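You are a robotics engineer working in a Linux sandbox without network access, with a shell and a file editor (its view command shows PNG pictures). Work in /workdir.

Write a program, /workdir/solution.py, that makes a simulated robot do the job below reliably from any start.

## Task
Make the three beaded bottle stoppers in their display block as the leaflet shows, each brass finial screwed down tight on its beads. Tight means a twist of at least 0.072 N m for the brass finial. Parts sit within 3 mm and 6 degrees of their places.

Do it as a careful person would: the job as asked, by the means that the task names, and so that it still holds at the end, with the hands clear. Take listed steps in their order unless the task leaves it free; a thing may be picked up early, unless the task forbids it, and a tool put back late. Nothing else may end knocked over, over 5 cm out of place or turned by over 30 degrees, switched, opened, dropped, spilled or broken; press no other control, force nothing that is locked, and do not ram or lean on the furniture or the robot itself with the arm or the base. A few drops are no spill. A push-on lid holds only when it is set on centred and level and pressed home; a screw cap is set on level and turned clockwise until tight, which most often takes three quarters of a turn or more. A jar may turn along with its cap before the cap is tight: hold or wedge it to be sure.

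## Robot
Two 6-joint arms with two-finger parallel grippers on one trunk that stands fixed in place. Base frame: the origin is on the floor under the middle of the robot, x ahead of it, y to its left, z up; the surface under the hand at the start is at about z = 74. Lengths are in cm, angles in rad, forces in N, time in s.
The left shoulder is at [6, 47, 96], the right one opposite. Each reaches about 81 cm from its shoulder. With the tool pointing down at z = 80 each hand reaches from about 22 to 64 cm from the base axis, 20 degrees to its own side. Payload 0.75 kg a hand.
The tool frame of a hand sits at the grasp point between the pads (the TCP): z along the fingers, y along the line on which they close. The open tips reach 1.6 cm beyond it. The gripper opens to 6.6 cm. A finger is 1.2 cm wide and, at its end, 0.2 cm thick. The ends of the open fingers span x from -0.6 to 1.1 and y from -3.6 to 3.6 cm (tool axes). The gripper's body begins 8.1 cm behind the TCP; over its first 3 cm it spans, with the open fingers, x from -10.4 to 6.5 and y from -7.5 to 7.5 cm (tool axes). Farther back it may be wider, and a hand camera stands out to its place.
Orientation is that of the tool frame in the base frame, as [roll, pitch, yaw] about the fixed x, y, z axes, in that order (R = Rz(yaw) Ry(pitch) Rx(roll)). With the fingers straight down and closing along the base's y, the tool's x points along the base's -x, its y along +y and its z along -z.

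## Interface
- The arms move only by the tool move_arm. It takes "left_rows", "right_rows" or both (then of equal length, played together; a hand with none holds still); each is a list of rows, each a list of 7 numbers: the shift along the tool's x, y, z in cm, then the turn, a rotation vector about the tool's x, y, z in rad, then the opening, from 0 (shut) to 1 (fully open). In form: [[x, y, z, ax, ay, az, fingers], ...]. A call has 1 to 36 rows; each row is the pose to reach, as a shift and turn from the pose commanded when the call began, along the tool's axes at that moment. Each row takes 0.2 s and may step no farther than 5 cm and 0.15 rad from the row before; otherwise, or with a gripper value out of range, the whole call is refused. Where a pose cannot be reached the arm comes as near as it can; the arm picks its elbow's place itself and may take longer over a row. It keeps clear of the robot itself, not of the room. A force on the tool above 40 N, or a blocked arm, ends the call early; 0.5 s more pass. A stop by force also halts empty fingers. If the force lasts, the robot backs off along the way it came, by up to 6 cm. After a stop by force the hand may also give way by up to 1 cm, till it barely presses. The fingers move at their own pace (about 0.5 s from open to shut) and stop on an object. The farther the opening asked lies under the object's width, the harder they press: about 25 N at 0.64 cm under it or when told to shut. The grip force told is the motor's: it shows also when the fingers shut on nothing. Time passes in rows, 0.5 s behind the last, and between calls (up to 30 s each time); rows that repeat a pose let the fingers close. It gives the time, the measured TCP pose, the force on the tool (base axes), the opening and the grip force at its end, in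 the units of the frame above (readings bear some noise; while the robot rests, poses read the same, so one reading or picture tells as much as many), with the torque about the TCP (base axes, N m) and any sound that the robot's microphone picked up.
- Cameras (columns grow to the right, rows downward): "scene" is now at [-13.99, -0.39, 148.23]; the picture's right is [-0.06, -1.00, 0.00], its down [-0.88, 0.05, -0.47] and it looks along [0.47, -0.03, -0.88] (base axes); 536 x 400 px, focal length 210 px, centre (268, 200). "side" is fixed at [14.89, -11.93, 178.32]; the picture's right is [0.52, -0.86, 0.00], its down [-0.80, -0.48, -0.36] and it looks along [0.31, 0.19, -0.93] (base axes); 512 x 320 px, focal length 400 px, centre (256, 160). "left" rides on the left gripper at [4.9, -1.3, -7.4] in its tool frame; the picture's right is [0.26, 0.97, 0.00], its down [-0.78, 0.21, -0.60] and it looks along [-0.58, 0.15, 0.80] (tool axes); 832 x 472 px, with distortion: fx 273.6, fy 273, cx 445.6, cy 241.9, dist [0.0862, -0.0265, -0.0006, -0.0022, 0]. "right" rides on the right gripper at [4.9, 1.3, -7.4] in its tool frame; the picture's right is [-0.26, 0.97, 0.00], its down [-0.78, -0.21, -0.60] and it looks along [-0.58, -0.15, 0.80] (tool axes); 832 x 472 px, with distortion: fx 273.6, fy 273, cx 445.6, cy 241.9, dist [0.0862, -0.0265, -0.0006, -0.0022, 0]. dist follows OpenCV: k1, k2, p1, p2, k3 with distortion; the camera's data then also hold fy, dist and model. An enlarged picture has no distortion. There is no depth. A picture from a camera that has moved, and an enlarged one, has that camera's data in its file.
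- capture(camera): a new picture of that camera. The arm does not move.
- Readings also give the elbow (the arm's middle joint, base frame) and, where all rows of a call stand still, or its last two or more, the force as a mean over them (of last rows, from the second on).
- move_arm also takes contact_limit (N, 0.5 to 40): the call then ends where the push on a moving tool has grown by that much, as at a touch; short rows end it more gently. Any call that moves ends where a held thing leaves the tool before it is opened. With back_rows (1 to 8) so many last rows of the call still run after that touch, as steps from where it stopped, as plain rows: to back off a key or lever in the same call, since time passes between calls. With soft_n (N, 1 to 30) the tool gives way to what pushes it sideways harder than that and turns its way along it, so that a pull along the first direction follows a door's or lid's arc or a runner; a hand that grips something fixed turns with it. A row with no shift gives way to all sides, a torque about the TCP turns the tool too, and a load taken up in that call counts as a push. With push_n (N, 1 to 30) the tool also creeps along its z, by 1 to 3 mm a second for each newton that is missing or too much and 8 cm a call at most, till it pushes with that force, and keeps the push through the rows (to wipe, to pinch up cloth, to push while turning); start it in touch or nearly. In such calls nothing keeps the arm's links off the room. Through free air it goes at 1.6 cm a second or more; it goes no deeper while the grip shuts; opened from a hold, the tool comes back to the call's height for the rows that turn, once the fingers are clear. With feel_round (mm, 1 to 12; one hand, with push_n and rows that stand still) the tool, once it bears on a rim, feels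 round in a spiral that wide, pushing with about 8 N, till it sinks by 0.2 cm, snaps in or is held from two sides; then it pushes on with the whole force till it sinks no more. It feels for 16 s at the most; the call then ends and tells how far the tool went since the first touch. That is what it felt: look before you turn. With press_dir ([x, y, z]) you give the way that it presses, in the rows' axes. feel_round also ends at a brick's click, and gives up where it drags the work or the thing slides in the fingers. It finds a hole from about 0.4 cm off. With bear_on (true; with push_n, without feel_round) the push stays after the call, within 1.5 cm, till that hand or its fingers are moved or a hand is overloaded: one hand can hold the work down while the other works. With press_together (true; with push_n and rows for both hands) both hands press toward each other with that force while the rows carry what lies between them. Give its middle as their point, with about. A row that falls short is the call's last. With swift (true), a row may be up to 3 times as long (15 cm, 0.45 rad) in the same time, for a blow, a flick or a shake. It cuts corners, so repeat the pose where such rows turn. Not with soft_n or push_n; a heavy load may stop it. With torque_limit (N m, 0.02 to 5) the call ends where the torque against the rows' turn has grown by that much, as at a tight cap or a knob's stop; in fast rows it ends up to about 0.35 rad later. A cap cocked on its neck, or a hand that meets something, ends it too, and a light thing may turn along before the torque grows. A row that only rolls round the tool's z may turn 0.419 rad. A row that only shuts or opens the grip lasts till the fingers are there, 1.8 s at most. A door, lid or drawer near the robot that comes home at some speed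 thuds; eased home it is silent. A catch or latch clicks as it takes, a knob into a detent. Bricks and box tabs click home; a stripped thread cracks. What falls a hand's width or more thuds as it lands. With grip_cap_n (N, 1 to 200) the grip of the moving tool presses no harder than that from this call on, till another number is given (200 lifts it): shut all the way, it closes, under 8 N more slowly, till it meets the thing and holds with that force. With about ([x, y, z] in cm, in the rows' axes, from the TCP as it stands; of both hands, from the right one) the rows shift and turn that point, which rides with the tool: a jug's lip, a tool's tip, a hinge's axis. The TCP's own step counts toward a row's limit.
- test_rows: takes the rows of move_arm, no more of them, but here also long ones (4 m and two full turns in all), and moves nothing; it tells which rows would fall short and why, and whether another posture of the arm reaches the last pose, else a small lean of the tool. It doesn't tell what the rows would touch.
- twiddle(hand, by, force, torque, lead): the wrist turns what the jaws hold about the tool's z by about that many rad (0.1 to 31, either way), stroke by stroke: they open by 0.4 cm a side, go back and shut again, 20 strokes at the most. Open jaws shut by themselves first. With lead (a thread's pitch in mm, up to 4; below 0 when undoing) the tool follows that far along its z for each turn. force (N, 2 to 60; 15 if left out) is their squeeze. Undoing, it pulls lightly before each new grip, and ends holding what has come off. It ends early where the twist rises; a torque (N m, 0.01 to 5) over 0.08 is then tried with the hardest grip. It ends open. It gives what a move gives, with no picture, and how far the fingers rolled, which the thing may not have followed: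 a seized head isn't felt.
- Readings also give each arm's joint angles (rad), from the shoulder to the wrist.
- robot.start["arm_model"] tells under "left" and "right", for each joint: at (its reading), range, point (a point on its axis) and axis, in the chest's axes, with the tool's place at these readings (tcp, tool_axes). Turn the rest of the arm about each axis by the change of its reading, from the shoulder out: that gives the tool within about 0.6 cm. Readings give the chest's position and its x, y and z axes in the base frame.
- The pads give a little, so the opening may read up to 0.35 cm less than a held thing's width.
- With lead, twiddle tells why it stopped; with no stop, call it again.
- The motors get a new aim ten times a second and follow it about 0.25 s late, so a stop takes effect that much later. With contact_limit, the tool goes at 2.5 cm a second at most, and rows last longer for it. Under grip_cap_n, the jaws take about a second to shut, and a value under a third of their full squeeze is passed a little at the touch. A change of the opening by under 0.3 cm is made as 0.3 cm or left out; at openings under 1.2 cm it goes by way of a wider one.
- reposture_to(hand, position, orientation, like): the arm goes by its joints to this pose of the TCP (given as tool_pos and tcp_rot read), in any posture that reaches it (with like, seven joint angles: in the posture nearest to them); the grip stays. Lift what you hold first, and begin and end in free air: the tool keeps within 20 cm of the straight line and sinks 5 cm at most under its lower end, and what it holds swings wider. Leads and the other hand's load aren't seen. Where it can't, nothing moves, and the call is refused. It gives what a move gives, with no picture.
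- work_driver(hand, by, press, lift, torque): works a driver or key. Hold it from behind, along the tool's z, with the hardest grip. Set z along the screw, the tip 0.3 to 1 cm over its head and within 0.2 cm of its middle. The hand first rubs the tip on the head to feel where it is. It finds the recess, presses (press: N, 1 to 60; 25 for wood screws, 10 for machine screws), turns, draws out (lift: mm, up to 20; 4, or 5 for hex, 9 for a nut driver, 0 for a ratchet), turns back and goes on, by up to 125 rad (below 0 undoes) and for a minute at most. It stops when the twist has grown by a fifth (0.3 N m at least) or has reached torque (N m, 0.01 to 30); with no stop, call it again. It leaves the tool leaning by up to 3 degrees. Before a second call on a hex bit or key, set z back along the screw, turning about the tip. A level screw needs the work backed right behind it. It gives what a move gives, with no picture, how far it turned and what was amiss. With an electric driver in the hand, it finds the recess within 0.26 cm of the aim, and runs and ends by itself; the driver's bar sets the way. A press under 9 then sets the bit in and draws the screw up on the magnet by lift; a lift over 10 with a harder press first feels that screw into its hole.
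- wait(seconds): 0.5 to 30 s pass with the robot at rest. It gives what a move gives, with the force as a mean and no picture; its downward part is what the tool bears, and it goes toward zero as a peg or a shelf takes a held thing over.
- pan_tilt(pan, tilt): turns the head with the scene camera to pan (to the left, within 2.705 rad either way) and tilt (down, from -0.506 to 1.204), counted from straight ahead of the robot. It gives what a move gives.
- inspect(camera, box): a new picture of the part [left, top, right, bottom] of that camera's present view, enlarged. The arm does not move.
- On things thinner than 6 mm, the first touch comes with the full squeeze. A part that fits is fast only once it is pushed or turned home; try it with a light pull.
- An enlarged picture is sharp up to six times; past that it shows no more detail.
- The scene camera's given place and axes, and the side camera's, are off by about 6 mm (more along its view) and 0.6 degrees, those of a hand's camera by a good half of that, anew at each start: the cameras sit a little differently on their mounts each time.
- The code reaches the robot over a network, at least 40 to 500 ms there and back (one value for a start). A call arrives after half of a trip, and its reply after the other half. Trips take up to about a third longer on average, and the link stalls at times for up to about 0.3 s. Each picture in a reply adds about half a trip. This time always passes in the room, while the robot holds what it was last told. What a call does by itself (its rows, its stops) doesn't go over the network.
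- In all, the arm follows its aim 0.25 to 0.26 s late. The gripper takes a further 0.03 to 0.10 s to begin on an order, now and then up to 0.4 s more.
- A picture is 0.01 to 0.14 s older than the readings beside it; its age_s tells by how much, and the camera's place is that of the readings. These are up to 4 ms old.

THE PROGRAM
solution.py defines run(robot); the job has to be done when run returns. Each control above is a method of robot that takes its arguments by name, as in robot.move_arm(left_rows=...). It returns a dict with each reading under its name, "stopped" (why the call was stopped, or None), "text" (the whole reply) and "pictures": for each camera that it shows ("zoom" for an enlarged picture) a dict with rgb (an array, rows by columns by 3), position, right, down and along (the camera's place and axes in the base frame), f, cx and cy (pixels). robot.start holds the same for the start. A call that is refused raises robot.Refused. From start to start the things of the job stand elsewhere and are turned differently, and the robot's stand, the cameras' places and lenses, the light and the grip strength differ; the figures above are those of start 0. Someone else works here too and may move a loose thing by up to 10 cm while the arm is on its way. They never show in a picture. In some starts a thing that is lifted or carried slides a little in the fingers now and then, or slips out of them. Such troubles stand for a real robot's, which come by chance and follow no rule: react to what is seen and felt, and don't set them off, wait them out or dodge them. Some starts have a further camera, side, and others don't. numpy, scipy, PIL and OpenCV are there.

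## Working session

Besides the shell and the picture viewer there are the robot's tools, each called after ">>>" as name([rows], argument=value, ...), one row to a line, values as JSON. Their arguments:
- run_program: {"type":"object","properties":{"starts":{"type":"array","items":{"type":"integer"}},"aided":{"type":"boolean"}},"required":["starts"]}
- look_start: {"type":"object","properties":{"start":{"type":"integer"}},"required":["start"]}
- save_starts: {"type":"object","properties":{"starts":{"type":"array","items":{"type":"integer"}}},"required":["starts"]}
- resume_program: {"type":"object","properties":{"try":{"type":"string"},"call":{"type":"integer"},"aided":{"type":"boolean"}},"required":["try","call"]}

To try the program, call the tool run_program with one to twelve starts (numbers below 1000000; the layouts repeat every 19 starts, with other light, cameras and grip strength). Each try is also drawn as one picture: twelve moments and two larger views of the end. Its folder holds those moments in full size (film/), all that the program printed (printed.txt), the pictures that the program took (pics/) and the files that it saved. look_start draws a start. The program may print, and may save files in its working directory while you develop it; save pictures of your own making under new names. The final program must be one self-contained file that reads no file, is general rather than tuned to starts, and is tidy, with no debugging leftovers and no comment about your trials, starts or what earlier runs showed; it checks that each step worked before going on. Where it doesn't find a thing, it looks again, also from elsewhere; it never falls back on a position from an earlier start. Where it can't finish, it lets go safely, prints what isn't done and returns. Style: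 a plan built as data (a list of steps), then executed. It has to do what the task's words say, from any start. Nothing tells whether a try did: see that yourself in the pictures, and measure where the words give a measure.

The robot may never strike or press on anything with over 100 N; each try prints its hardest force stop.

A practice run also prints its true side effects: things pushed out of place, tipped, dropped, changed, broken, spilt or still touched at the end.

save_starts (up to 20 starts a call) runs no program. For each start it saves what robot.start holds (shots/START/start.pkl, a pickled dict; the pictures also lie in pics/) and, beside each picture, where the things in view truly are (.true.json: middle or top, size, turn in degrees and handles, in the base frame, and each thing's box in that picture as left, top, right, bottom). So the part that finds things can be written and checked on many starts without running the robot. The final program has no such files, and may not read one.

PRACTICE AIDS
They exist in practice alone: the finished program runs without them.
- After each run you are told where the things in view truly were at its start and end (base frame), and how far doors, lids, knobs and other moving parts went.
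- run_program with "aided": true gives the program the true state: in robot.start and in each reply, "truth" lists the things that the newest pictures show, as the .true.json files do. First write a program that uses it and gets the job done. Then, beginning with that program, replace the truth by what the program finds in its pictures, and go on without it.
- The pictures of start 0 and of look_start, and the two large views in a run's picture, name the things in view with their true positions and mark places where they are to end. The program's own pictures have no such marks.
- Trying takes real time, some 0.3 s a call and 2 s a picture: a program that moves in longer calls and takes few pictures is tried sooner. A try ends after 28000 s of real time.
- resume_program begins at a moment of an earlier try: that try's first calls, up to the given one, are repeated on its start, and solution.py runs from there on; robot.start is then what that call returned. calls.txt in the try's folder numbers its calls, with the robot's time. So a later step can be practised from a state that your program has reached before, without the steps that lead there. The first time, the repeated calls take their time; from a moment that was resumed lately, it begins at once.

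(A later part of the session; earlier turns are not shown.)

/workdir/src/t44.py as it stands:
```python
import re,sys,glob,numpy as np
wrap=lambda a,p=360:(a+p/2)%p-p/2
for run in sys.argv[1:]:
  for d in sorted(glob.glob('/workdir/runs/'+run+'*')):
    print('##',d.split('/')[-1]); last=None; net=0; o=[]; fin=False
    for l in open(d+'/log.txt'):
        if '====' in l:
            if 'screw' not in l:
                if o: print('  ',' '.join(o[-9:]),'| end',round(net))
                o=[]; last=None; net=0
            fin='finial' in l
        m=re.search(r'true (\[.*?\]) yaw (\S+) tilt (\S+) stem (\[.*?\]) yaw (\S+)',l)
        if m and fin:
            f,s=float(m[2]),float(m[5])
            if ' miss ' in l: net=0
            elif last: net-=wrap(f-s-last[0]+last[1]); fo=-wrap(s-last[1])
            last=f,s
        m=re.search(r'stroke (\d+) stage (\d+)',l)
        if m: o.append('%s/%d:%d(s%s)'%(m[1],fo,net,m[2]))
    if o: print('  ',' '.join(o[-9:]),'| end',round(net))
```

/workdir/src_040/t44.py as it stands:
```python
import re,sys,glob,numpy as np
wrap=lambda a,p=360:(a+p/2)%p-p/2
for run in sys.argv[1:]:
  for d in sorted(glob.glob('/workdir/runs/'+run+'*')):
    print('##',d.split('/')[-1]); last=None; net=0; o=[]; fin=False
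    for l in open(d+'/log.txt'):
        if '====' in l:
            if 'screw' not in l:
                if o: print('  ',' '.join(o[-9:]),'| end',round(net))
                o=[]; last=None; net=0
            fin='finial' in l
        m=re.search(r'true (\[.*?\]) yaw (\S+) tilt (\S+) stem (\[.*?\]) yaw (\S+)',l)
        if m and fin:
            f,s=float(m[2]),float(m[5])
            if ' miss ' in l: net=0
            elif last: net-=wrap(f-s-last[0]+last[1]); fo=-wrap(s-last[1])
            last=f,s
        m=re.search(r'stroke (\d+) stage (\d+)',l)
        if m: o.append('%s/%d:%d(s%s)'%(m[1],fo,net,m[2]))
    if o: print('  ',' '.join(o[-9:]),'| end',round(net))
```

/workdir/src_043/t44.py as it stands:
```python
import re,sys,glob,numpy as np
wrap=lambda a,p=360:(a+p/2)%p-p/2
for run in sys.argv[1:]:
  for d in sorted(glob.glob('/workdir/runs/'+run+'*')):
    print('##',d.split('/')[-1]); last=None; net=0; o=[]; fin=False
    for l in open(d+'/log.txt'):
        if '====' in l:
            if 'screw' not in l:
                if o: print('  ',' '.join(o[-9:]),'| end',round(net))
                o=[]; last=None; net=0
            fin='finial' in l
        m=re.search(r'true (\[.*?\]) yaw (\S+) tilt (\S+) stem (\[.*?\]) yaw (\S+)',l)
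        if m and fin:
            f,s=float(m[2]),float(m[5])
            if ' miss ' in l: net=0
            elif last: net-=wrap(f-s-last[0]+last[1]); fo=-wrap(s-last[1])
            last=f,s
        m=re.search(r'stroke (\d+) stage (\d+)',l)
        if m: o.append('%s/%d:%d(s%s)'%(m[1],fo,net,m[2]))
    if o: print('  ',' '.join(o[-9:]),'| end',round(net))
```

>>> run_program(starts=[78,80,81,86,87,88,89,90,91,92,93,94], aided=true)

```text
start 78: the program ran to its end; ended at 2179 s after 1323 calls; force stops 0; side effects: none; picture: runs/046_start78/film.png
truly, at the start (base frame, cm): stopper stem middle [57.1, -23.0, 76.5], turned -90.0 degrees; teal cube bead middle [53.9, 28.0, 76.1], turned -34.0 degrees; white round bead middle [43.3, 4.9, 76.1], turned 66.0 degrees; pink barrel bead middle [45.2, 31.8, 76.1], turned 47.0 degrees; stopper stem middle [57.1, -29.2, 76.5], turned -90.0 degrees; purple cube bead middle [37.0, 31.1, 76.1], turned 137.0 degrees; yellow round bead middle [37.1, 22.2, 76.1], turned 24.0 degrees; teal barrel bead middle [55.7, 9.9, 76.1], turned -88.0 degrees; stopper stem middle [57.1, -35.4, 76.5], turned -90.0 degrees; pink cube bead middle [37.1, 10.7, 76.1], turned -175.0 degrees; blue round bead middle [36.9, 1.7, 76.1], turned -176.0 degrees; white barrel bead middle [46.3, -0.4, 76.1], turned 101.0 degrees; brass finial middle [53.0, -18.0, 76.1], turned 28.0 degrees; brass finial middle [40.4, -12.8, 76.1], turned 122.0 degrees; brass finial middle [65.2, -23.7, 76.1], turned 119.0 degrees; beige project board middle [50.5, -4.0, 75.1], turned -90.0 degrees
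truly, at the end (base frame, cm): stopper stem middle [57.0, -11.2, 81.5], turned 2.0 degrees; teal cube bead middle [57.3, 2.8, 81.7], turned -1.0 degrees; white round bead middle [57.3, 2.8, 83.5], turned 152.0 degrees; pink barrel bead middle [57.3, 2.8, 85.3], turned 45.0 degrees; stopper stem middle [57.3, 2.8, 81.5], turned 55.0 degrees; purple cube bead middle [57.2, -4.2, 81.7], turned -92.0 degrees; yellow round bead middle [57.1, -4.1, 83.5], turned 104.0 degrees; teal barrel bead middle [57.1, -4.1, 85.3], turned 22.0 degrees; stopper stem middle [57.2, -4.2, 81.5], turned 62.0 degrees; pink cube bead middle [57.0, -11.3, 81.7], turned 180.0 degrees; blue round bead middle [57.1, -11.2, 83.5], turned -162.0 degrees; white barrel bead middle [57.0, -11.2, 85.3], turned 148.0 degrees; brass finial middle [57.0, -11.2, 87.0], turned 63.0 degrees; brass finial middle [57.3, 2.8, 87.0], turned -125.0 degrees; brass finial middle [57.2, -4.2, 87.0], turned -166.0 degrees
make room: there is no way to move the steel stem
put on the blue round (right stopper): the blue round is not where it was

start 80: the program ran to its end; ended at 2008 s after 1001 calls; force stops 0; side effects: none; picture: runs/046_start80/film.png
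truly, at the start (base frame, cm): stopper stem middle [52.1, -23.0, 76.5], turned -90.0 degrees; teal cube bead middle [40.7, 33.7, 76.1], turned -94.0 degrees; white round bead middle [30.8, 39.3, 74.9], turned 24.0 degrees; pink barrel bead middle [32.9, 12.8, 76.1], turned 70.0 degrees; stopper stem middle [52.1, -29.2, 76.5], turned -90.0 degrees; purple cube bead middle [47.6, 10.6, 76.1], turned 60.0 degrees; yellow round bead middle [43.6, 10.6, 76.1], turned -89.0 degrees; teal barrel bead middle [38.9, 7.8, 76.1], turned -10.0 degrees; stopper stem middle [52.1, -35.4, 76.5], turned -90.0 degrees; pink cube bead middle [44.1, 1.9, 76.1], turned -32.0 degrees; blue round bead middle [44.6, 19.5, 76.1], turned 39.0 degrees; white barrel bead middle [25.7, -3.5, 74.9], turned -150.0 degrees; brass finial middle [32.8, -33.4, 76.1], turned -172.0 degrees; brass finial middle [53.0, -39.1, 76.1], turned 180.0 degrees; brass finial middle [34.8, -8.7, 76.1], turned -100.0 degrees; beige project board middle [45.5, -4.0, 75.1], turned -90.0 degrees
truly, at the end (base frame, cm): stopper stem middle [51.8, -11.4, 81.5], turned -2.0 degrees; teal cube bead middle [51.8, 2.7, 81.7], turned 0.0 degrees; white round bead middle [51.8, 2.7, 83.5], turned 109.0 degrees; pink barrel bead middle [51.8, 2.7, 85.3], turned 80.0 degrees; stopper stem middle [51.8, 2.7, 81.5], turned -58.0 degrees; purple cube bead middle [51.8, -4.4, 81.7], turned 180.0 degrees; yellow round bead middle [51.8, -4.4, 83.5], turned -56.0 degrees; teal barrel bead middle [51.8, -4.4, 85.3], turned 24.0 degrees; stopper stem middle [51.8, -4.4, 81.5], turned 1.0 degrees; pink cube bead middle [51.8, -11.4, 81.7], turned 0.0 degrees; blue round bead middle [51.8, -11.4, 83.5], turned 86.0 degrees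; white barrel bead middle [51.8, -11.4, 85.3], turned -170.0 degrees; brass finial middle [51.8, -4.4, 87.0], turned -138.0 degrees; brass finial middle [51.8, -11.4, 87.0], turned -176.0 degrees; brass finial middle [51.8, 2.7, 87.0], turned -80.0 degrees
put on the teal cube (left stopper): the left hand can't reach [52.2  3.1 89.7]
put on the blue round (right stopper): no grip on the blue round holds up to a closer look

start 81: the program ran to its end; ended at 1789 s after 1024 calls; force stops 0; side effects: none; picture: runs/046_start81/film.png
truly, at the start (base frame, cm): stopper stem middle [52.1, -18.0, 76.5], turned -90.0 degrees; teal cube bead middle [41.1, 42.4, 74.9], turned -87.0 degrees; white round bead middle [33.7, 18.1, 76.1], turned -61.0 degrees; pink barrel bead middle [60.1, 11.7, 76.1], turned -32.0 degrees; stopper stem middle [52.1, -24.2, 76.5], turned -90.0 degrees; purple cube bead middle [57.7, 22.8, 76.1], turned -154.0 degrees; yellow round bead middle [60.0, 7.4, 76.1], turned -10.0 degrees; teal barrel bead middle [47.7, 39.1, 76.1], turned 86.0 degrees; stopper stem middle [52.1, -30.4, 76.5], turned -90.0 degrees; pink cube bead middle [35.7, 38.3, 76.1], turned 132.0 degrees; blue round bead middle [36.9, 33.6, 76.1], turned 56.0 degrees; white barrel bead middle [31.8, 10.9, 76.1], turned -5.0 degrees; brass finial middle [45.0, -40.3, 74.9], turned 172.0 degrees; brass finial middle [36.9, 5.7, 76.1], turned -1.0 degrees; brass finial middle [58.6, -9.6, 76.1], turned 149.0 degrees; beige project board middle [45.5, 1.0, 75.1], turned -90.0 degrees
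truly, at the end (base frame, cm): stopper stem middle [52.1, -6.1, 81.5], turned 54.0 degrees; teal cube bead middle [52.3, 8.0, 81.7], turned 92.0 degrees; white round bead middle [52.2, 8.0, 83.5], turned -32.0 degrees; pink barrel bead middle [52.2, 8.0, 85.3], turned 119.0 degrees; stopper stem middle [52.3, 8.0, 81.5], turned 62.0 degrees; purple cube bead middle [52.1, 0.9, 81.7], turned -91.0 degrees; yellow round bead middle [52.2, 0.9, 83.5], turned 20.0 degrees; teal barrel bead middle [52.2, 0.9, 85.3], turned 11.0 degrees; stopper stem middle [52.2, 0.9, 81.5], turned 2.0 degrees; pink cube bead middle [52.1, -6.1, 81.7], turned -91.0 degrees; blue round bead middle [52.1, -6.1, 83.5], turned 155.0 degrees; white barrel bead middle [52.1, -6.1, 85.3], turned 84.0 degrees; brass finial middle [52.3, 8.0, 87.0], turned -145.0 degrees; brass finial middle [52.2, 0.9, 87.0], turned -152.0 degrees; brass finial middle [52.1, -6.1, 87.0], turned -160.0 degrees; brown tray middle [45.0, -70.5, 75.1], turned -90.0 degrees

start 86: the program ran to its end; ended at 1745 s after 999 calls; force stops 1, the hardest at 40 N; side effects: none; picture: runs/046_start86/film.png
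truly, at the start (base frame, cm): stopper stem middle [52.1, -18.0, 76.5], turned -90.0 degrees; teal cube bead middle [58.7, 35.1, 76.1], turned 41.0 degrees; white round bead middle [45.8, 34.6, 76.1], turned -164.0 degrees; pink barrel bead middle [30.1, 37.8, 76.1], turned -56.0 degrees; stopper stem middle [52.1, -24.2, 76.5], turned -90.0 degrees; purple cube bead middle [49.9, 16.9, 76.1], turned -37.0 degrees; yellow round bead middle [41.1, -2.7, 76.1], turned 133.0 degrees; teal barrel bead middle [36.2, 1.3, 76.1], turned -80.0 degrees; stopper stem middle [52.1, -30.4, 76.5], turned -90.0 degrees; pink cube bead middle [54.3, 27.3, 76.1], turned -119.0 degrees; blue round bead middle [40.4, 8.2, 76.1], turned -11.0 degrees; white barrel bead middle [37.8, 29.7, 76.1], turned -178.0 degrees; brass finial middle [43.2, -33.5, 76.1], turned 38.0 degrees; brass finial middle [30.6, -6.5, 76.1], turned -159.0 degrees; brass finial middle [32.1, -13.9, 76.1], turned -20.0 degrees; beige project board middle [45.5, 1.0, 75.1], turned -90.0 degrees
truly, at the end (base frame, cm): stopper stem middle [51.4, -6.2, 81.5], turned -120.0 degrees; teal cube bead middle [52.0, 7.7, 81.7], turned 178.0 degrees; white round bead middle [51.9, 7.8, 83.5], turned 28.0 degrees; pink barrel bead middle [51.9, 7.8, 85.3], turned 77.0 degrees; stopper stem middle [51.9, 7.8, 81.5], turned 59.0 degrees; purple cube bead middle [51.7, 0.8, 81.7], turned 89.0 degrees; yellow round bead middle [51.7, 0.9, 83.5], turned -168.0 degrees; teal barrel bead middle [51.7, 0.9, 85.3], turned -21.0 degrees; stopper stem middle [51.7, 0.9, 81.5], turned 2.0 degrees; pink cube bead middle [51.4, -6.2, 81.7], turned 91.0 degrees; blue round bead middle [51.4, -6.2, 83.5], turned -100.0 degrees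; white barrel bead middle [51.4, -6.2, 85.3], turned 91.0 degrees; brass finial middle [51.4, -6.2, 87.1], turned 161.0 degrees; brass finial middle [51.9, 7.8, 87.0], turned 34.0 degrees; brass finial middle [51.7, 0.9, 87.0], turned 22.0 degrees; brown tray middle [45.0, -70.5, 75.1], turned -90.0 degrees
put on the pink barrel (left stopper): reposture_to was refused: it found no way there; nothing moved

start 87: the program ran to its end; ended at 2284 s after 1185 calls; force stops 0; side effects: none; picture: runs/046_start87/film.png
truly, at the start (base frame, cm): stopper stem middle [52.1, -18.0, 76.5], turned -90.0 degrees; teal cube bead middle [34.4, 35.1, 76.1], turned -105.0 degrees; white round bead middle [57.8, 16.5, 76.1], turned 128.0 degrees; pink barrel bead middle [58.9, 22.4, 76.1], turned 111.0 degrees; stopper stem middle [52.1, -24.2, 76.5], turned -90.0 degrees; purple cube bead middle [33.0, 14.1, 76.1], turned 165.0 degrees; yellow round bead middle [56.0, 40.8, 76.1], turned 151.0 degrees; teal barrel bead middle [43.6, 11.1, 76.1], turned -27.0 degrees; stopper stem middle [52.1, -30.4, 76.5], turned -90.0 degrees; pink cube bead middle [48.5, 34.6, 76.1], turned 106.0 degrees; blue round bead middle [34.2, 6.5, 76.1], turned 171.0 degrees; white barrel bead middle [61.4, 29.8, 76.1], turned -126.0 degrees; brass finial middle [39.6, -6.0, 76.1], turned -158.0 degrees; brass finial middle [38.8, 5.1, 76.1], turned -87.0 degrees; brass finial middle [31.1, -27.6, 76.1], turned 151.0 degrees; beige project board middle [45.5, 1.0, 75.1], turned -90.0 degrees
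truly, at the end (base frame, cm): stopper stem middle [52.1, -6.2, 81.5], turned 61.0 degrees; teal cube bead middle [52.0, 7.9, 81.7], turned -90.0 degrees; white round bead middle [52.0, 7.9, 83.5], turned -98.0 degrees; pink barrel bead middle [52.0, 7.9, 85.3], turned -132.0 degrees; stopper stem middle [52.0, 7.9, 81.5], turned 60.0 degrees; purple cube bead middle [52.1, 1.0, 81.7], turned 4.0 degrees; yellow round bead middle [52.1, 0.9, 83.5], turned -22.0 degrees; teal barrel bead middle [52.1, 0.9, 85.3], turned 144.0 degrees; stopper stem middle [52.1, 0.9, 81.5], turned -176.0 degrees; pink cube bead middle [52.1, -6.2, 81.7], turned 88.0 degrees; blue round bead middle [52.1, -6.2, 83.5], turned -146.0 degrees; white barrel bead middle [52.1, -6.2, 85.3], turned -156.0 degrees; brass finial middle [52.1, -6.2, 87.0], turned -70.0 degrees; brass finial middle [52.1, 0.9, 87.0], turned 8.0 degrees; brass finial middle [52.0, 7.9, 87.0], turned -135.0 degrees; brown tray middle [45.0, -70.5, 75.1], turned -90.0 degrees
screw down the brass finial (middle stopper): the left hand does not get to its place
put on the brass finial (left stopper): the left arm stopped: stopped in row 5 (left hand): the held thing left the tool; the commanded pose is now the measured one
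put on the brass finial (right stopper): the left arm stopped: stopped in row 7 (left hand): the held thing left the tool; the commanded pose is now the measured one

start 88: the program ran to its end; ended at 2307 s after 1185 calls; force stops 0; side effects: none; picture: runs/046_start88/film.png
truly, at the start (base frame, cm): stopper stem middle [52.1, 2.0, 76.5], turned -90.0 degrees; teal cube bead middle [27.7, 28.8, 74.9], turned 49.0 degrees; white round bead middle [43.3, 27.9, 76.1], turned -51.0 degrees; pink barrel bead middle [60.3, 36.7, 76.1], turned 179.0 degrees; stopper stem middle [52.1, -4.2, 76.5], turned -90.0 degrees; purple cube bead middle [43.8, 62.3, 74.9], turned 1.0 degrees; yellow round bead middle [42.6, 22.7, 76.1], turned 78.0 degrees; teal barrel bead middle [40.4, 62.4, 74.9], turned -21.0 degrees; stopper stem middle [52.1, -10.4, 76.5], turned -90.0 degrees; pink cube bead middle [60.6, 17.0, 76.1], turned 166.0 degrees; blue round bead middle [51.9, 57.7, 76.1], turned 100.0 degrees; white barrel bead middle [60.8, 46.4, 76.1], turned 6.0 degrees; brass finial middle [31.2, -4.8, 76.1], turned 169.0 degrees; brass finial middle [44.2, 7.2, 76.1], turned 96.0 degrees; brass finial middle [31.8, -9.4, 76.1], turned -168.0 degrees; beige project board middle [45.5, 21.0, 75.1], turned -90.0 degrees
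truly, at the end (base frame, cm): stopper stem middle [52.3, 14.0, 81.5], turned 179.0 degrees; teal cube bead middle [52.4, 28.1, 81.7], turned -89.0 degrees; white round bead middle [52.3, 28.0, 83.5], turned 67.0 degrees; pink barrel bead middle [52.3, 28.1, 85.3], turned -8.0 degrees; stopper stem middle [52.3, 21.0, 81.5], turned 70.0 degrees; purple cube bead middle [52.4, 21.0, 81.7], turned 0.0 degrees; yellow round bead middle [52.3, 21.1, 83.5], turned 164.0 degrees; teal barrel bead middle [52.3, 21.0, 85.3], turned -9.0 degrees; stopper stem middle [52.3, 28.1, 81.5], turned 59.0 degrees; pink cube bead middle [52.3, 14.0, 81.7], turned 90.0 degrees; blue round bead middle [52.4, 14.1, 83.5], turned -21.0 degrees; white barrel bead middle [52.4, 14.0, 85.3], turned -81.0 degrees; brass finial middle [52.3, 28.1, 87.0], turned -16.0 degrees; brass finial middle [52.3, 14.0, 87.0], turned -176.0 degrees; brass finial middle [52.3, 21.0, 87.0], turned -33.0 degrees; brown tray middle [45.0, -50.5, 75.1], turned -90.0 degrees
put on the white barrel (right stopper): the white barrel does not lie in the hand as it should
put on the white barrel (right stopper): the white barrel is not where it was

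start 89: the program ran to its end; ended at 1086 s after 545 calls; force stops 0; side effects: teal cube bead is still touched; picture: runs/046_start89/film.png
truly, at the start (base frame, cm): stopper stem middle [57.1, -23.0, 76.5], turned -90.0 degrees; teal cube bead middle [36.7, -4.1, 76.1], turned 49.0 degrees; white round bead middle [38.1, 31.8, 76.1], turned 156.0 degrees; pink barrel bead middle [42.5, 0.0, 76.1], turned 162.0 degrees; stopper stem middle [57.1, -29.2, 76.5], turned -90.0 degrees; purple cube bead middle [63.9, 22.4, 76.1], turned -129.0 degrees; yellow round bead middle [46.7, 2.6, 76.1], turned -144.0 degrees; teal barrel bead middle [43.7, 8.8, 76.1], turned -4.0 degrees; stopper stem middle [57.1, -35.4, 76.5], turned -90.0 degrees; pink cube bead middle [39.7, 26.5, 76.1], turned 38.0 degrees; blue round bead middle [61.4, 33.3, 76.1], turned 169.0 degrees; white barrel bead middle [44.8, -8.3, 76.1], turned 72.0 degrees; brass finial middle [37.0, 11.0, 76.1], turned -45.0 degrees; brass finial middle [34.8, -28.6, 76.1], turned -23.0 degrees; brass finial middle [42.9, -26.8, 76.1], turned -56.0 degrees; beige project board middle [50.5, -4.0, 75.1], turned -90.0 degrees
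truly, at the end (base frame, cm): stopper stem middle [57.1, 2.9, 81.5], turned -134.0 degrees; teal cube bead middle [57.2, 2.9, 82.0], turned 39.0 degrees; white round bead middle [38.1, 31.8, 76.1], turned 156.0 degrees; pink barrel bead middle [42.5, 0.0, 76.1], turned 162.0 degrees; stopper stem middle [57.1, -29.2, 76.5], turned -90.0 degrees; purple cube bead middle [57.0, -4.1, 81.7], turned -91.0 degrees; yellow round bead middle [57.0, -4.1, 83.5], turned 130.0 degrees; teal barrel bead middle [57.0, -4.1, 85.3], turned -55.0 degrees; stopper stem middle [57.0, -4.0, 81.5], turned -55.0 degrees; pink cube bead middle [39.7, 26.5, 76.1], turned 38.0 degrees; blue round bead middle [61.4, 33.3, 76.1], turned 169.0 degrees; white barrel bead middle [44.8, -8.3, 76.1], turned 72.0 degrees; brass finial middle [57.0, -4.0, 87.0], turned -138.0 degrees; brass finial middle [34.8, -28.6, 76.1], turned -23.0 degrees; brass finial middle [42.9, -26.8, 76.1], turned -56.0 degrees; display block middle [57.0, -4.0, 77.3], turned -90.0 degrees
put on the yellow round (middle stopper): the yellow round is not where it was
put on the teal cube (left stopper): the left hand can't reach [57.2  3.5 87.5]
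put on the teal cube (left stopper): the left hand can't reach [57.4  3.3 87.8]
put on the teal cube (left stopper): the left hand can't reach [57.4  3.4 87.8]
put on the teal cube (left stopper): the left hand can't reach [57.4  3.4 87.8]
put on the teal cube (left stopper): the left hand can't reach [57.4  3.4 87.8]
put on the teal cube (left stopper): the left hand can't reach [57.4  3.4 87.8]
put on the steel stem (right stopper): the left hand can't reach [57.4  3.4 87.8]
put on the steel stem (right stopper): the left hand can't reach [57.4  3.4 87.8]
put on the steel stem (right stopper): the left hand can't reach [57.4  3.4 87.8]
put on the steel stem (right stopper): the left hand can't reach [57.4  3.4 87.8]
put on the steel stem (right stopper): the left hand can't reach [57.4  3.4 87.8]
put on the steel stem (right stopper): the left hand can't reach [57.4  3.4 87.8]
stand clear: the left hand can't reach [57.4  3.4 87.8]
stand clear: the left hand can't reach [57.4  3.4 87.8]
stand clear: the left hand can't reach [57.4  3.4 87.8]
stand clear: the left hand can't reach [57.4  3.4 87.8]
stand clear: the left hand can't reach [57.4  3.4 87.8]
stand clear: the left hand can't reach [57.4  3.4 87.8]
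Not done: put on the teal cube (left stopper).
Not done: put on the white round (left stopper).
Not done: put on the pink barrel (left stopper).
Not done: put on the brass finial (left stopper).
Not done: screw down the brass finial (left stopper).
Not done: put on the steel stem (right stopper).
Not done: put on the pink cube (right stopper).
Not done: put on the blue round (right stopper).
Not done: put on the white barrel (right stopper).
Not done: put on the brass finial (right stopper).
Not done: screw down the brass finial (right stopper).
Not done: stand clear.

start 90: the program ran to its end; ended at 2114 s after 1072 calls; force stops 0; side effects: none; picture: runs/046_start90/film.png
truly, at the start (base frame, cm): stopper stem middle [47.1, -23.0, 76.5], turned -90.0 degrees; teal cube bead middle [32.6, 12.9, 76.1], turned -62.0 degrees; white round bead middle [32.6, -13.2, 76.1], turned -167.0 degrees; pink barrel bead middle [31.3, 17.6, 76.1], turned 127.0 degrees; stopper stem middle [47.1, -29.2, 76.5], turned -90.0 degrees; purple cube bead middle [48.3, 27.8, 76.1], turned -64.0 degrees; yellow round bead middle [52.2, 17.4, 76.1], turned 121.0 degrees; teal barrel bead middle [26.3, 0.5, 76.1], turned -92.0 degrees; stopper stem middle [47.1, -35.4, 76.5], turned -90.0 degrees; pink cube bead middle [35.6, 34.3, 76.1], turned 139.0 degrees; blue round bead middle [33.2, 7.4, 76.1], turned 128.0 degrees; white barrel bead middle [32.8, 28.3, 76.1], turned 137.0 degrees; brass finial middle [36.6, -29.5, 76.1], turned 12.0 degrees; brass finial middle [38.5, -8.3, 76.1], turned -104.0 degrees; brass finial middle [38.1, -11.6, 76.1], turned -171.0 degrees; beige project board middle [40.5, -4.0, 75.1], turned -90.0 degrees
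truly, at the end (base frame, cm): stopper stem middle [47.3, -11.0, 81.5], turned -118.0 degrees; teal cube bead middle [46.9, 3.0, 81.7], turned -1.0 degrees; white round bead middle [46.9, 3.0, 83.5], turned -17.0 degrees; pink barrel bead middle [46.8, 3.0, 85.3], turned -70.0 degrees; stopper stem middle [46.8, 3.0, 81.5], turned 61.0 degrees; purple cube bead middle [47.1, -4.1, 81.7], turned -86.0 degrees; yellow round bead middle [47.1, -4.1, 83.5], turned 123.0 degrees; teal barrel bead middle [47.1, -4.1, 85.3], turned -117.0 degrees; stopper stem middle [47.1, -4.1, 81.5], turned 3.0 degrees; pink cube bead middle [47.4, -11.1, 81.7], turned 90.0 degrees; blue round bead middle [47.3, -11.0, 83.5], turned 45.0 degrees; white barrel bead middle [47.3, -11.0, 85.3], turned 83.0 degrees; brass finial middle [47.3, -11.0, 87.0], turned -170.0 degrees; brass finial middle [47.1, -4.1, 87.0], turned -66.0 degrees; brass finial middle [46.8, 3.0, 87.0], turned -41.0 degrees; brown tray middle [40.0, -75.5, 75.1], turned -90.0 degrees
put on the pink barrel (left stopper): the pink barrel is not where it was

start 91: the program ran to its end; ended at 2909 s after 1264 calls; force stops 0; side effects: none; picture: runs/046_start91/film.png
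truly, at the start (base frame, cm): stopper stem middle [57.1, -23.0, 76.5], turned -90.0 degrees; teal cube bead middle [34.8, 13.2, 76.1], turned 69.0 degrees; white round bead middle [45.6, -0.7, 76.1], turned 22.0 degrees; pink barrel bead middle [37.8, 35.6, 76.1], turned -31.0 degrees; stopper stem middle [57.1, -29.2, 76.5], turned -90.0 degrees; purple cube bead middle [36.5, 26.8, 76.1], turned 0.0 degrees; yellow round bead middle [65.5, 20.9, 76.1], turned -14.0 degrees; teal barrel bead middle [54.9, 35.4, 76.1], turned -132.0 degrees; stopper stem middle [57.1, -35.4, 76.5], turned -90.0 degrees; pink cube bead middle [38.7, 18.2, 76.1], turned 11.0 degrees; blue round bead middle [49.1, 18.2, 76.1], turned -109.0 degrees; white barrel bead middle [46.4, 7.6, 76.1], turned -37.0 degrees; brass finial middle [47.0, -19.7, 76.1], turned -164.0 degrees; brass finial middle [36.7, -41.6, 76.1], turned -65.0 degrees; brass finial middle [38.5, -15.1, 76.1], turned 74.0 degrees; beige project board middle [50.5, -4.0, 75.1], turned -90.0 degrees
truly, at the end (base frame, cm): stopper stem middle [57.3, 3.0, 81.5], turned 51.0 degrees; teal cube bead middle [57.3, 3.0, 81.7], turned -91.0 degrees; white round bead middle [57.3, 3.0, 83.5], turned 143.0 degrees; pink barrel bead middle [57.3, 3.0, 85.3], turned 52.0 degrees; stopper stem middle [35.8, -25.6, 77.3], turned -71.0 degrees; purple cube bead middle [57.2, -4.1, 81.7], turned 90.0 degrees; yellow round bead middle [57.2, -4.1, 83.5], turned 45.0 degrees; teal barrel bead middle [57.2, -4.1, 85.3], turned -1.0 degrees; stopper stem middle [57.1, -4.0, 81.5], turned 57.0 degrees; pink cube bead middle [38.7, 18.2, 76.1], turned 11.0 degrees; blue round bead middle [49.1, 18.2, 76.1], turned -109.0 degrees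; white barrel bead middle [46.4, 7.6, 76.1], turned -37.0 degrees; brass finial middle [47.0, -19.7, 76.1], turned -164.0 degrees; brass finial middle [57.1, -4.0, 87.0], turned 67.0 degrees; brass finial middle [57.3, 3.0, 87.0], turned -169.0 degrees
put on the steel stem (left stopper): the steel stem is not where it was
put on the steel stem (right stopper): the steel stem is nowhere to be seen
put on the steel stem (right stopper): the steel stem is nowhere to be seen
put on the steel stem (right stopper): the steel stem is nowhere to be seen
put on the steel stem (right stopper): the steel stem is nowhere to be seen
put on the steel stem (right stopper): the steel stem is nowhere to be seen
put on the steel stem (right stopper): the steel stem is nowhere to be seen
Not done: put on the steel stem (right stopper).
Not done: put on the pink cube (right stopper).
Not done: put on the blue round (right stopper).
Not done: put on the white barrel (right stopper).
Not done: put on the brass finial (right stopper).
Not done: screw down the brass finial (right stopper).

start 92: the program ran to its end; ended at 1855 s after 1047 calls; force stops 0; side effects: none; picture: runs/046_start92/film.png
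truly, at the start (base frame, cm): stopper stem middle [52.1, -18.0, 76.5], turned -90.0 degrees; teal cube bead middle [38.1, 10.2, 76.1], turned -58.0 degrees; white round bead middle [55.0, 39.0, 76.1], turned 152.0 degrees; pink barrel bead middle [60.3, 33.9, 76.1], turned 7.0 degrees; stopper stem middle [52.1, -24.2, 76.5], turned -90.0 degrees; purple cube bead middle [43.8, 37.0, 76.1], turned -23.0 degrees; yellow round bead middle [53.6, 33.9, 76.1], turned 92.0 degrees; teal barrel bead middle [36.0, 1.2, 76.1], turned 82.0 degrees; stopper stem middle [52.1, -30.4, 76.5], turned -90.0 degrees; pink cube bead middle [32.0, 9.5, 76.1], turned 148.0 degrees; blue round bead middle [60.8, 25.3, 76.1], turned -56.0 degrees; white barrel bead middle [30.3, 0.6, 76.1], turned -166.0 degrees; brass finial middle [35.0, -26.5, 76.1], turned -87.0 degrees; brass finial middle [43.9, -6.3, 76.1], turned 100.0 degrees; brass finial middle [35.5, -16.8, 76.1], turned 177.0 degrees; beige project board middle [45.5, 1.0, 75.1], turned -90.0 degrees
truly, at the end (base frame, cm): stopper stem middle [52.2, -6.1, 81.5], turned 8.0 degrees; teal cube bead middle [52.3, 7.9, 81.7], turned -1.0 degrees; white round bead middle [52.2, 8.0, 83.5], turned -149.0 degrees; pink barrel bead middle [52.2, 8.0, 85.3], turned 118.0 degrees; stopper stem middle [52.2, 8.0, 81.5], turned 62.0 degrees; purple cube bead middle [52.3, 0.9, 81.7], turned -178.0 degrees; yellow round bead middle [52.3, 0.9, 83.5], turned -113.0 degrees; teal barrel bead middle [52.3, 1.0, 85.3], turned 97.0 degrees; stopper stem middle [52.3, 0.9, 81.5], turned 64.0 degrees; pink cube bead middle [52.1, -6.0, 81.7], turned -180.0 degrees; blue round bead middle [52.2, -6.1, 83.5], turned -90.0 degrees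; white barrel bead middle [52.2, -6.1, 85.3], turned -129.0 degrees; brass finial middle [52.2, -6.1, 87.0], turned -165.0 degrees; brass finial middle [52.3, 0.9, 87.0], turned -122.0 degrees; brass finial middle [52.2, 8.0, 87.0], turned -56.0 degrees; brown tray middle [45.0, -70.5, 75.1], turned -90.0 degrees
put on the teal barrel (middle stopper): the teal barrel is not where it was

start 93: the program ran to its end; ended at 2091 s after 1256 calls; force stops 0; side effects: none; picture: runs/046_start93/film.png
truly, at the start (base frame, cm): stopper stem middle [52.1, -18.0, 76.5], turned -90.0 degrees; teal cube bead middle [29.8, 6.7, 76.1], turned -155.0 degrees; white round bead middle [60.7, 33.8, 76.1], turned 5.0 degrees; pink barrel bead middle [45.8, 36.4, 76.1], turned -26.0 degrees; stopper stem middle [52.1, -24.2, 76.5], turned -90.0 degrees; purple cube bead middle [47.9, 29.0, 76.1], turned -89.0 degrees; yellow round bead middle [35.1, 16.9, 76.1], turned -22.0 degrees; teal barrel bead middle [31.8, 12.9, 76.1], turned 126.0 degrees; stopper stem middle [52.1, -30.4, 76.5], turned -90.0 degrees; pink cube bead middle [42.2, 9.1, 76.1], turned -23.0 degrees; blue round bead middle [60.1, 17.7, 76.1], turned -140.0 degrees; white barrel bead middle [53.4, 39.0, 76.1], turned -145.0 degrees; brass finial middle [54.7, -35.6, 76.1], turned -5.0 degrees; beige project board middle [45.5, 1.0, 75.1], turned -90.0 degrees; display block middle [52.0, 1.0, 77.3], turned -90.0 degrees
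truly, at the end (base frame, cm): stopper stem middle [51.6, -6.3, 81.5], turned 56.0 degrees; teal cube bead middle [52.0, 7.9, 81.7], turned 178.0 degrees; white round bead middle [51.9, 7.8, 83.5], turned -170.0 degrees; pink barrel bead middle [51.9, 7.8, 85.3], turned -116.0 degrees; stopper stem middle [51.9, 7.8, 81.5], turned 179.0 degrees; purple cube bead middle [51.8, 0.8, 81.7], turned -2.0 degrees; yellow round bead middle [51.8, 0.8, 83.5], turned -60.0 degrees; teal barrel bead middle [51.8, 0.8, 85.3], turned 77.0 degrees; stopper stem middle [51.8, 0.8, 81.5], turned 0.0 degrees; pink cube bead middle [51.6, -6.3, 81.7], turned 87.0 degrees; blue round bead middle [51.6, -6.2, 83.5], turned -4.0 degrees; white barrel bead middle [51.6, -6.2, 85.3], turned -49.0 degrees; brass finial middle [51.8, 0.8, 87.0], turned 83.0 degrees; brass finial middle [51.9, 7.8, 87.0], turned 176.0 degrees; brass finial middle [51.6, -6.3, 87.0], turned 160.0 degrees; brown tray middle [45.0, -70.5, 75.1], turned -90.0 degrees
put on the pink cube (right stopper): the pink cube is not where it was

start 94: the program ran to its end; ended at 1689 s after 948 calls; force stops 0; side effects: none; picture: runs/046_start94/film.png
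truly, at the start (base frame, cm): stopper stem middle [52.1, -18.0, 76.5], turned -90.0 degrees; teal cube bead middle [27.3, 15.4, 74.9], turned -65.0 degrees; white round bead middle [41.5, 8.9, 76.1], turned -6.0 degrees; pink barrel bead middle [46.7, 29.9, 76.1], turned 127.0 degrees; stopper stem middle [52.1, -24.2, 76.5], turned -90.0 degrees; purple cube bead middle [51.4, 35.0, 76.1], turned -166.0 degrees; yellow round bead middle [36.2, -6.7, 76.1], turned 120.0 degrees; teal barrel bead middle [58.6, 23.7, 76.1], turned 58.0 degrees; stopper stem middle [52.1, -30.4, 76.5], turned -90.0 degrees; pink cube bead middle [38.8, 15.0, 76.1], turned 31.0 degrees; blue round bead middle [34.6, 12.3, 76.1], turned 148.0 degrees; white barrel bead middle [48.7, 25.8, 76.1], turned 138.0 degrees; brass finial middle [35.5, -1.8, 76.1], turned 62.0 degrees; brass finial middle [35.2, 8.3, 76.1], turned 25.0 degrees; brass finial middle [50.3, -13.1, 76.1], turned -121.0 degrees; beige project board middle [45.5, 1.0, 75.1], turned -90.0 degrees
truly, at the end (base frame, cm): stopper stem middle [51.9, -6.2, 81.5], turned 60.0 degrees; teal cube bead middle [51.8, 7.8, 81.7], turned 1.0 degrees; white round bead middle [51.8, 7.9, 83.5], turned 73.0 degrees; pink barrel bead middle [51.8, 7.9, 85.3], turned 118.0 degrees; stopper stem middle [51.9, 7.9, 81.5], turned 3.0 degrees; purple cube bead middle [51.9, 0.9, 81.7], turned -91.0 degrees; yellow round bead middle [51.8, 0.9, 83.5], turned -168.0 degrees; teal barrel bead middle [51.8, 0.9, 85.3], turned 102.0 degrees; stopper stem middle [51.8, 0.9, 81.5], turned -1.0 degrees; pink cube bead middle [51.9, -6.3, 81.7], turned 178.0 degrees; blue round bead middle [51.9, -6.2, 83.5], turned -120.0 degrees; white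 barrel bead middle [51.9, -6.2, 85.3], turned -121.0 degrees; brass finial middle [51.9, 7.9, 87.0], turned 139.0 degrees; brass finial middle [51.8, 0.9, 87.0], turned 49.0 degrees; brass finial middle [51.9, -6.2, 87.0], turned -69.0 degrees; brown tray middle [45.0, -70.5, 75.1], turned -90.0 degrees
```

```bash
cd /workdir/src; python3 t44.py 046 | cut -c1-230
```

```text
## 046_start78
   82/0:1976(s1) 82/0:2058(s1) 82/0:2138(s1) 82/0:2209(s1) 82/-1:2210(s1) 45/0:2249(s2) 45/0:2250(s3) 45/0:2249(s4) 45/0:2249(s5) | end 2249
   45/-1:2030(s1) 45/0:2076(s1) 45/0:2121(s1) 45/0:2163(s1) 45/0:2162(s1) 45/0:2169(s2) 45/0:2191(s3) 45/-1:2192(s4) 45/0:2191(s5) | end 2192
   105/-1:1808(s1) 105/0:1916(s1) 105/0:2016(s1) 105/0:2123(s1) 105/0:2171(s1) 45/0:2186(s2) 45/0:2186(s3) 45/0:2186(s4) 45/0:2187(s5) | end 2186
## 046_start80
   105/0:1750(s1) 105/0:1855(s1) 105/0:1959(s1) 105/0:2066(s1) 105/0:2164(s1) 105/0:2178(s1) 45/0:2180(s2) 45/-1:2180(s3) 45/0:2187(s4) | end 2187
   98/0:1756(s1) 98/0:1852(s1) 98/0:1950(s1) 98/0:2048(s1) 98/0:2145(s1) 98/0:2179(s1) 45/0:2179(s2) 45/0:2181(s3) 45/0:2181(s4) | end 2180
   105/0:1845(s1) 105/0:1949(s1) 105/0:2056(s1) 105/0:2154(s1) 105/0:2166(s1) 45/1:2183(s2) 45/0:2184(s3) 45/0:2186(s4) 45/0:2186(s5) | end 2186
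## 046_start81
   98/0:2157(s1) 98/0:2174(s1) 45/0:2215(s2) 45/0:2242(s3) 45/0:2273(s4) 45/0:2279(s5) 45/0:2279(s2) 45/0:2313(s3) 45/-1:2342(s4) | end 2343
   105/0:1754(s1) 105/0:1859(s1) 105/0:1965(s1) 105/0:2070(s1) 105/0:2159(s1) 105/0:2173(s1) 45/0:2173(s2) 45/0:2178(s3) 45/0:2178(s4) | end 2179
   105/0:1732(s1) 105/0:1838(s1) 105/0:1941(s1) 105/0:2048(s1) 105/0:2151(s1) 105/0:2158(s1) 45/0:2177(s2) 45/0:2181(s3) 45/0:2181(s4) | end 2181
## 046_start86
   98/0:1823(s1) 98/1:1920(s1) 98/0:2014(s1) 98/0:2104(s1) 98/0:2175(s1) 98/0:2178(s1) 45/0:2178(s2) 45/0:2179(s3) 45/0:2179(s4) | end 2179
   105/0:1718(s1) 105/0:1821(s1) 105/0:1925(s1) 105/0:2028(s1) 105/0:2129(s1) 105/1:2173(s1) 45/0:2174(s2) 45/0:2176(s3) 45/0:2176(s4) | end 2177
   105/0:1279(s3) 105/0:1388(s4) 105/0:1496(s5) 45/0:1539(s2) 105/0:1642(s3) 105/0:1749(s4) 45/-1:1790(s5) 45/0:1839(s2) 45/-1:1882(s3) | end 1888
## 046_start87
   45/0:2064(s4) 45/0:2113(s5) 45/0:2154(s2) 45/0:2184(s3) 45/0:2183(s4) 45/0:2184(s5) 45/0:2226(s2) 45/0:2256(s3) 45/0:2281(s4) | end 2281
   105/0:1900(s1) 105/0:2005(s1) 105/0:2108(s1) 105/0:2170(s1) 45/0:2176(s2) 45/0:2176(s3) 45/0:2177(s4) 45/0:2177(s5) 45/0:2177(s2) | end 2177
   105/0:2134(s1) 105/0:2187(s1) 45/0:2187(s2) 45/0:2187(s3) 45/0:2225(s4) 45/0:2226(s5) 45/1:2241(s2) 45/0:2241(s3) 45/0:2242(s4) | end 2242
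## 046_start88
   105/1:1811(s1) 105/0:1914(s1) 105/0:2020(s1) 105/1:2124(s1) 105/-1:2175(s1) 45/0:2178(s2) 45/0:2180(s3) 45/0:2180(s4) 45/0:2182(s5) | end 2182
   105/0:2000(s1) 105/0:2107(s1) 105/0:2179(s1) 45/-1:2198(s2) 45/0:2199(s3) 45/0:2199(s4) 45/0:2199(s5) 45/1:2198(s2) 45/0:2199(s3) | end 2199
   105/0:2172(s1) 45/0:2214(s2) 45/0:2258(s3) 45/0:2258(s4) 45/0:2291(s5) 45/0:2290(s2) 45/0:2330(s3) 45/0:2372(s4) 45/0:2372(s5) | end 2372
## 046_start89
   82/0:1947(s1) 82/0:2030(s1) 82/0:2109(s1) 82/0:2189(s1) 82/0:2217(s1) 45/0:2217(s2) 45/-1:2217(s3) 45/0:2255(s4) 45/0:2273(s5) | end 2274
## 046_start90
   105/0:1944(s1) 105/0:2054(s1) 105/0:2147(s1) 105/0:2166(s1) 45/0:2179(s2) 45/0:2179(s3) 45/0:2186(s4) 45/1:2186(s5) 45/0:2186(s2) | end 2187
   105/0:1981(s2) 45/0:2024(s3) 45/0:2070(s4) 45/0:2112(s5) 45/0:2154(s2) 45/0:2182(s3) 45/0:2182(s4) 45/0:2183(s5) 45/1:2183(s2) | end 2183
   45/-1:1995(s2) 45/0:2039(s3) 45/0:2086(s4) 45/0:2130(s5) 45/0:2171(s2) 45/0:2181(s3) 45/0:2184(s4) 45/0:2184(s5) 45/0:2186(s2) | end 2187
## 046_start91
   90/0:1791(s1) 90/1:1881(s1) 90/0:1972(s1) 90/0:2062(s1) 90/0:2148(s1) 90/0:2169(s1) 45/0:2175(s2) 45/0:2180(s3) 45/0:2183(s4) | end 2182
   82/0:1827(s1) 82/0:1912(s1) 82/0:1997(s1) 82/0:2083(s1) 82/0:2152(s1) 82/0:2184(s1) 45/0:2185(s2) 45/0:2185(s3) 45/0:2185(s4) | end 2185
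## 046_start92
   105/0:1747(s1) 105/0:1852(s1) 105/-1:1955(s1) 105/0:2061(s1) 105/0:2161(s1) 105/0:2176(s1) 45/0:2177(s2) 45/-1:2178(s3) 45/0:2179(s4) | end 2179
   105/0:1725(s1) 105/0:1831(s1) 105/0:1936(s1) 105/0:2041(s1) 105/0:2145(s1) 105/0:2185(s1) 45/0:2184(s2) 45/0:2185(s3) 45/0:2185(s4) | end 2185
   105/0:1724(s1) 105/0:1832(s1) 105/0:1935(s1) 105/0:2040(s1) 105/0:2145(s1) 105/0:2171(s1) 45/0:2185(s2) 45/0:2185(s3) 45/0:2187(s4) | end 2187
## 046_start93
   45/0:1979(s3) 45/0:2022(s4) 45/0:2069(s5) 45/0:2111(s2) 45/0:2155(s3) 45/0:2165(s4) 45/0:2179(s5) 45/0:2179(s2) 45/0:2192(s3) | end 2192
   105/0:1680(s1) 105/0:1784(s1) 105/0:1889(s1) 105/0:1998(s1) 105/0:2104(s1) 105/0:2177(s1) 45/0:2178(s2) 45/0:2179(s3) 45/0:2179(s4) | end 2179
   45/0:1980(s3) 45/0:2025(s4) 45/0:2069(s5) 45/0:2114(s2) 45/0:2158(s3) 45/0:2186(s4) 45/0:2186(s5) 45/0:2186(s2) 45/0:2186(s3) | end 2186
## 046_start94
   98/0:1792(s1) 98/-1:1891(s1) 98/0:1990(s1) 98/0:2086(s1) 98/0:2171(s1) 98/0:2179(s1) 45/0:2180(s2) 45/0:2180(s3) 45/0:2180(s4) | end 2180
   105/0:1897(s1) 105/0:1999(s1) 105/0:2105(s1) 105/0:2176(s1) 45/0:2176(s2) 45/0:2178(s3) 45/0:2179(s4) 45/0:2179(s5) 45/0:2179(s2) | end 2179
   105/0:1839(s1) 105/0:1942(s1) 105/0:2049(s1) 105/0:2149(s1) 105/0:2166(s1) 45/0:2175(s2) 45/0:2185(s3) 45/0:2185(s4) 45/0:2186(s5) | end 2185
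```

```bash
cd /workdir; grep -H "TROUBLE\|!!" runs/046_*/log.txt | cut -c10-220 | grep -v "start89.*reach \[57.4" | head -60
```

```text
start78/log.txt: 166  255.2 TROUBLE make room there is no way to move the steel stem 
start78/log.txt: 201  355.0    !! ["right hand out of reach, approached as far as the arm can: row 12 (row 12: the arm can't take that pose from this posture; short by 1.8 cm and 0.035 rad)"]
start78/log.txt:1058 1711.2 TROUBLE put on the blue round (right stopper) the blue round is not where it was 
start80/log.txt: 417  814.3 TROUBLE put on the teal cube (left stopper) the left hand can't reach [52.2  3.1 89.7] 
start80/log.txt: 757 1492.8 TROUBLE put on the blue round (right stopper) no grip on the blue round holds up to a closer look 
start86/log.txt: 453  795.5    !! ["left hand out of reach, approached as far as the arm can: row 9 (row 9: the arm can't take that pose from this posture; short by 1.5 cm and 0.035 rad)"]
start86/log.txt: 453  795.5 TROUBLE put on the pink barrel (left stopper) reposture_to was refused: it found no way there; nothing moved 
start86/log.txt: 457  805.1    !! stopped: stopped in row 2 (left hand): the force on the tool passed its limit at 40 N (the readings are from after the stop); the commanded pose is now the measured one
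start86/log.txt: 688 1233.9    !! ["left hand out of reach, approached as far as the arm can: row 14 (row 14: the arm can't take that pose from this posture; short by 1.7 cm and 0.052 rad)"]
start87/log.txt: 223  385.9 TROUBLE screw down the brass finial (middle stopper) the left hand does not get to its place 
start87/log.txt: 571  997.7    !! stopped: stopped in row 5 (left hand): the held thing left the tool; the commanded pose is now the measured one
start87/log.txt: 571  997.7 TROUBLE put on the brass finial (left stopper) the left arm stopped: stopped in row 5 (left hand): the held thing left the tool; the commanded pose is now the measured one 
start87/log.txt: 822 1483.8    !! ["left hand out of reach, approached as far as the arm can: row 11 (row 11: the arm can't take that pose from this posture; short by 1.7 cm and 0.105 rad)"]
start87/log.txt: 931 1741.9    !! stopped: stopped in row 7 (left hand): the held thing left the tool; the commanded pose is now the measured one
start87/log.txt: 931 1741.9 TROUBLE put on the brass finial (right stopper) the left arm stopped: stopped in row 7 (left hand): the held thing left the tool; the commanded pose is now the measured one 
start88/log.txt: 898 1751.2 TROUBLE put on the white barrel (right stopper) the white barrel does not lie in the hand as it should 
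start88/log.txt: 907 1766.0 TROUBLE put on the white barrel (right stopper) the white barrel is not where it was 
start89/log.txt: 136  261.3 TROUBLE put on the yellow round (middle stopper) the yellow round is not where it was 
start89/log.txt: 510 1048.1 TROUBLE put on the teal cube (left stopper) the left hand can't reach [57.2  3.5 87.5] 
start90/log.txt: 453  895.1 TROUBLE put on the pink barrel (left stopper) the pink barrel is not where it was 
start91/log.txt: 378  867.6 TROUBLE put on the steel stem (left stopper) the steel stem is not where it was 
start91/log.txt: 793 1769.5 TROUBLE put on the steel stem (right stopper) the steel stem is nowhere to be seen 
start91/log.txt: 887 1990.3 TROUBLE put on the steel stem (right stopper) the steel stem is nowhere to be seen 
start91/log.txt: 981 2208.2 TROUBLE put on the steel stem (right stopper) the steel stem is nowhere to be seen 
start91/log.txt:1075 2430.2 TROUBLE put on the steel stem (right stopper) the steel stem is nowhere to be seen 
start91/log.txt:1169 2653.5 TROUBLE put on the steel stem (right stopper) the steel stem is nowhere to be seen 
start91/log.txt:1263 2874.1 TROUBLE put on the steel stem (right stopper) the steel stem is nowhere to be seen 
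start92/log.txt: 238  391.7 TROUBLE put on the teal barrel (middle stopper) the teal barrel is not where it was 
start93/log.txt: 810 1346.2 TROUBLE put on the pink cube (right stopper) the pink cube is not where it was 
```

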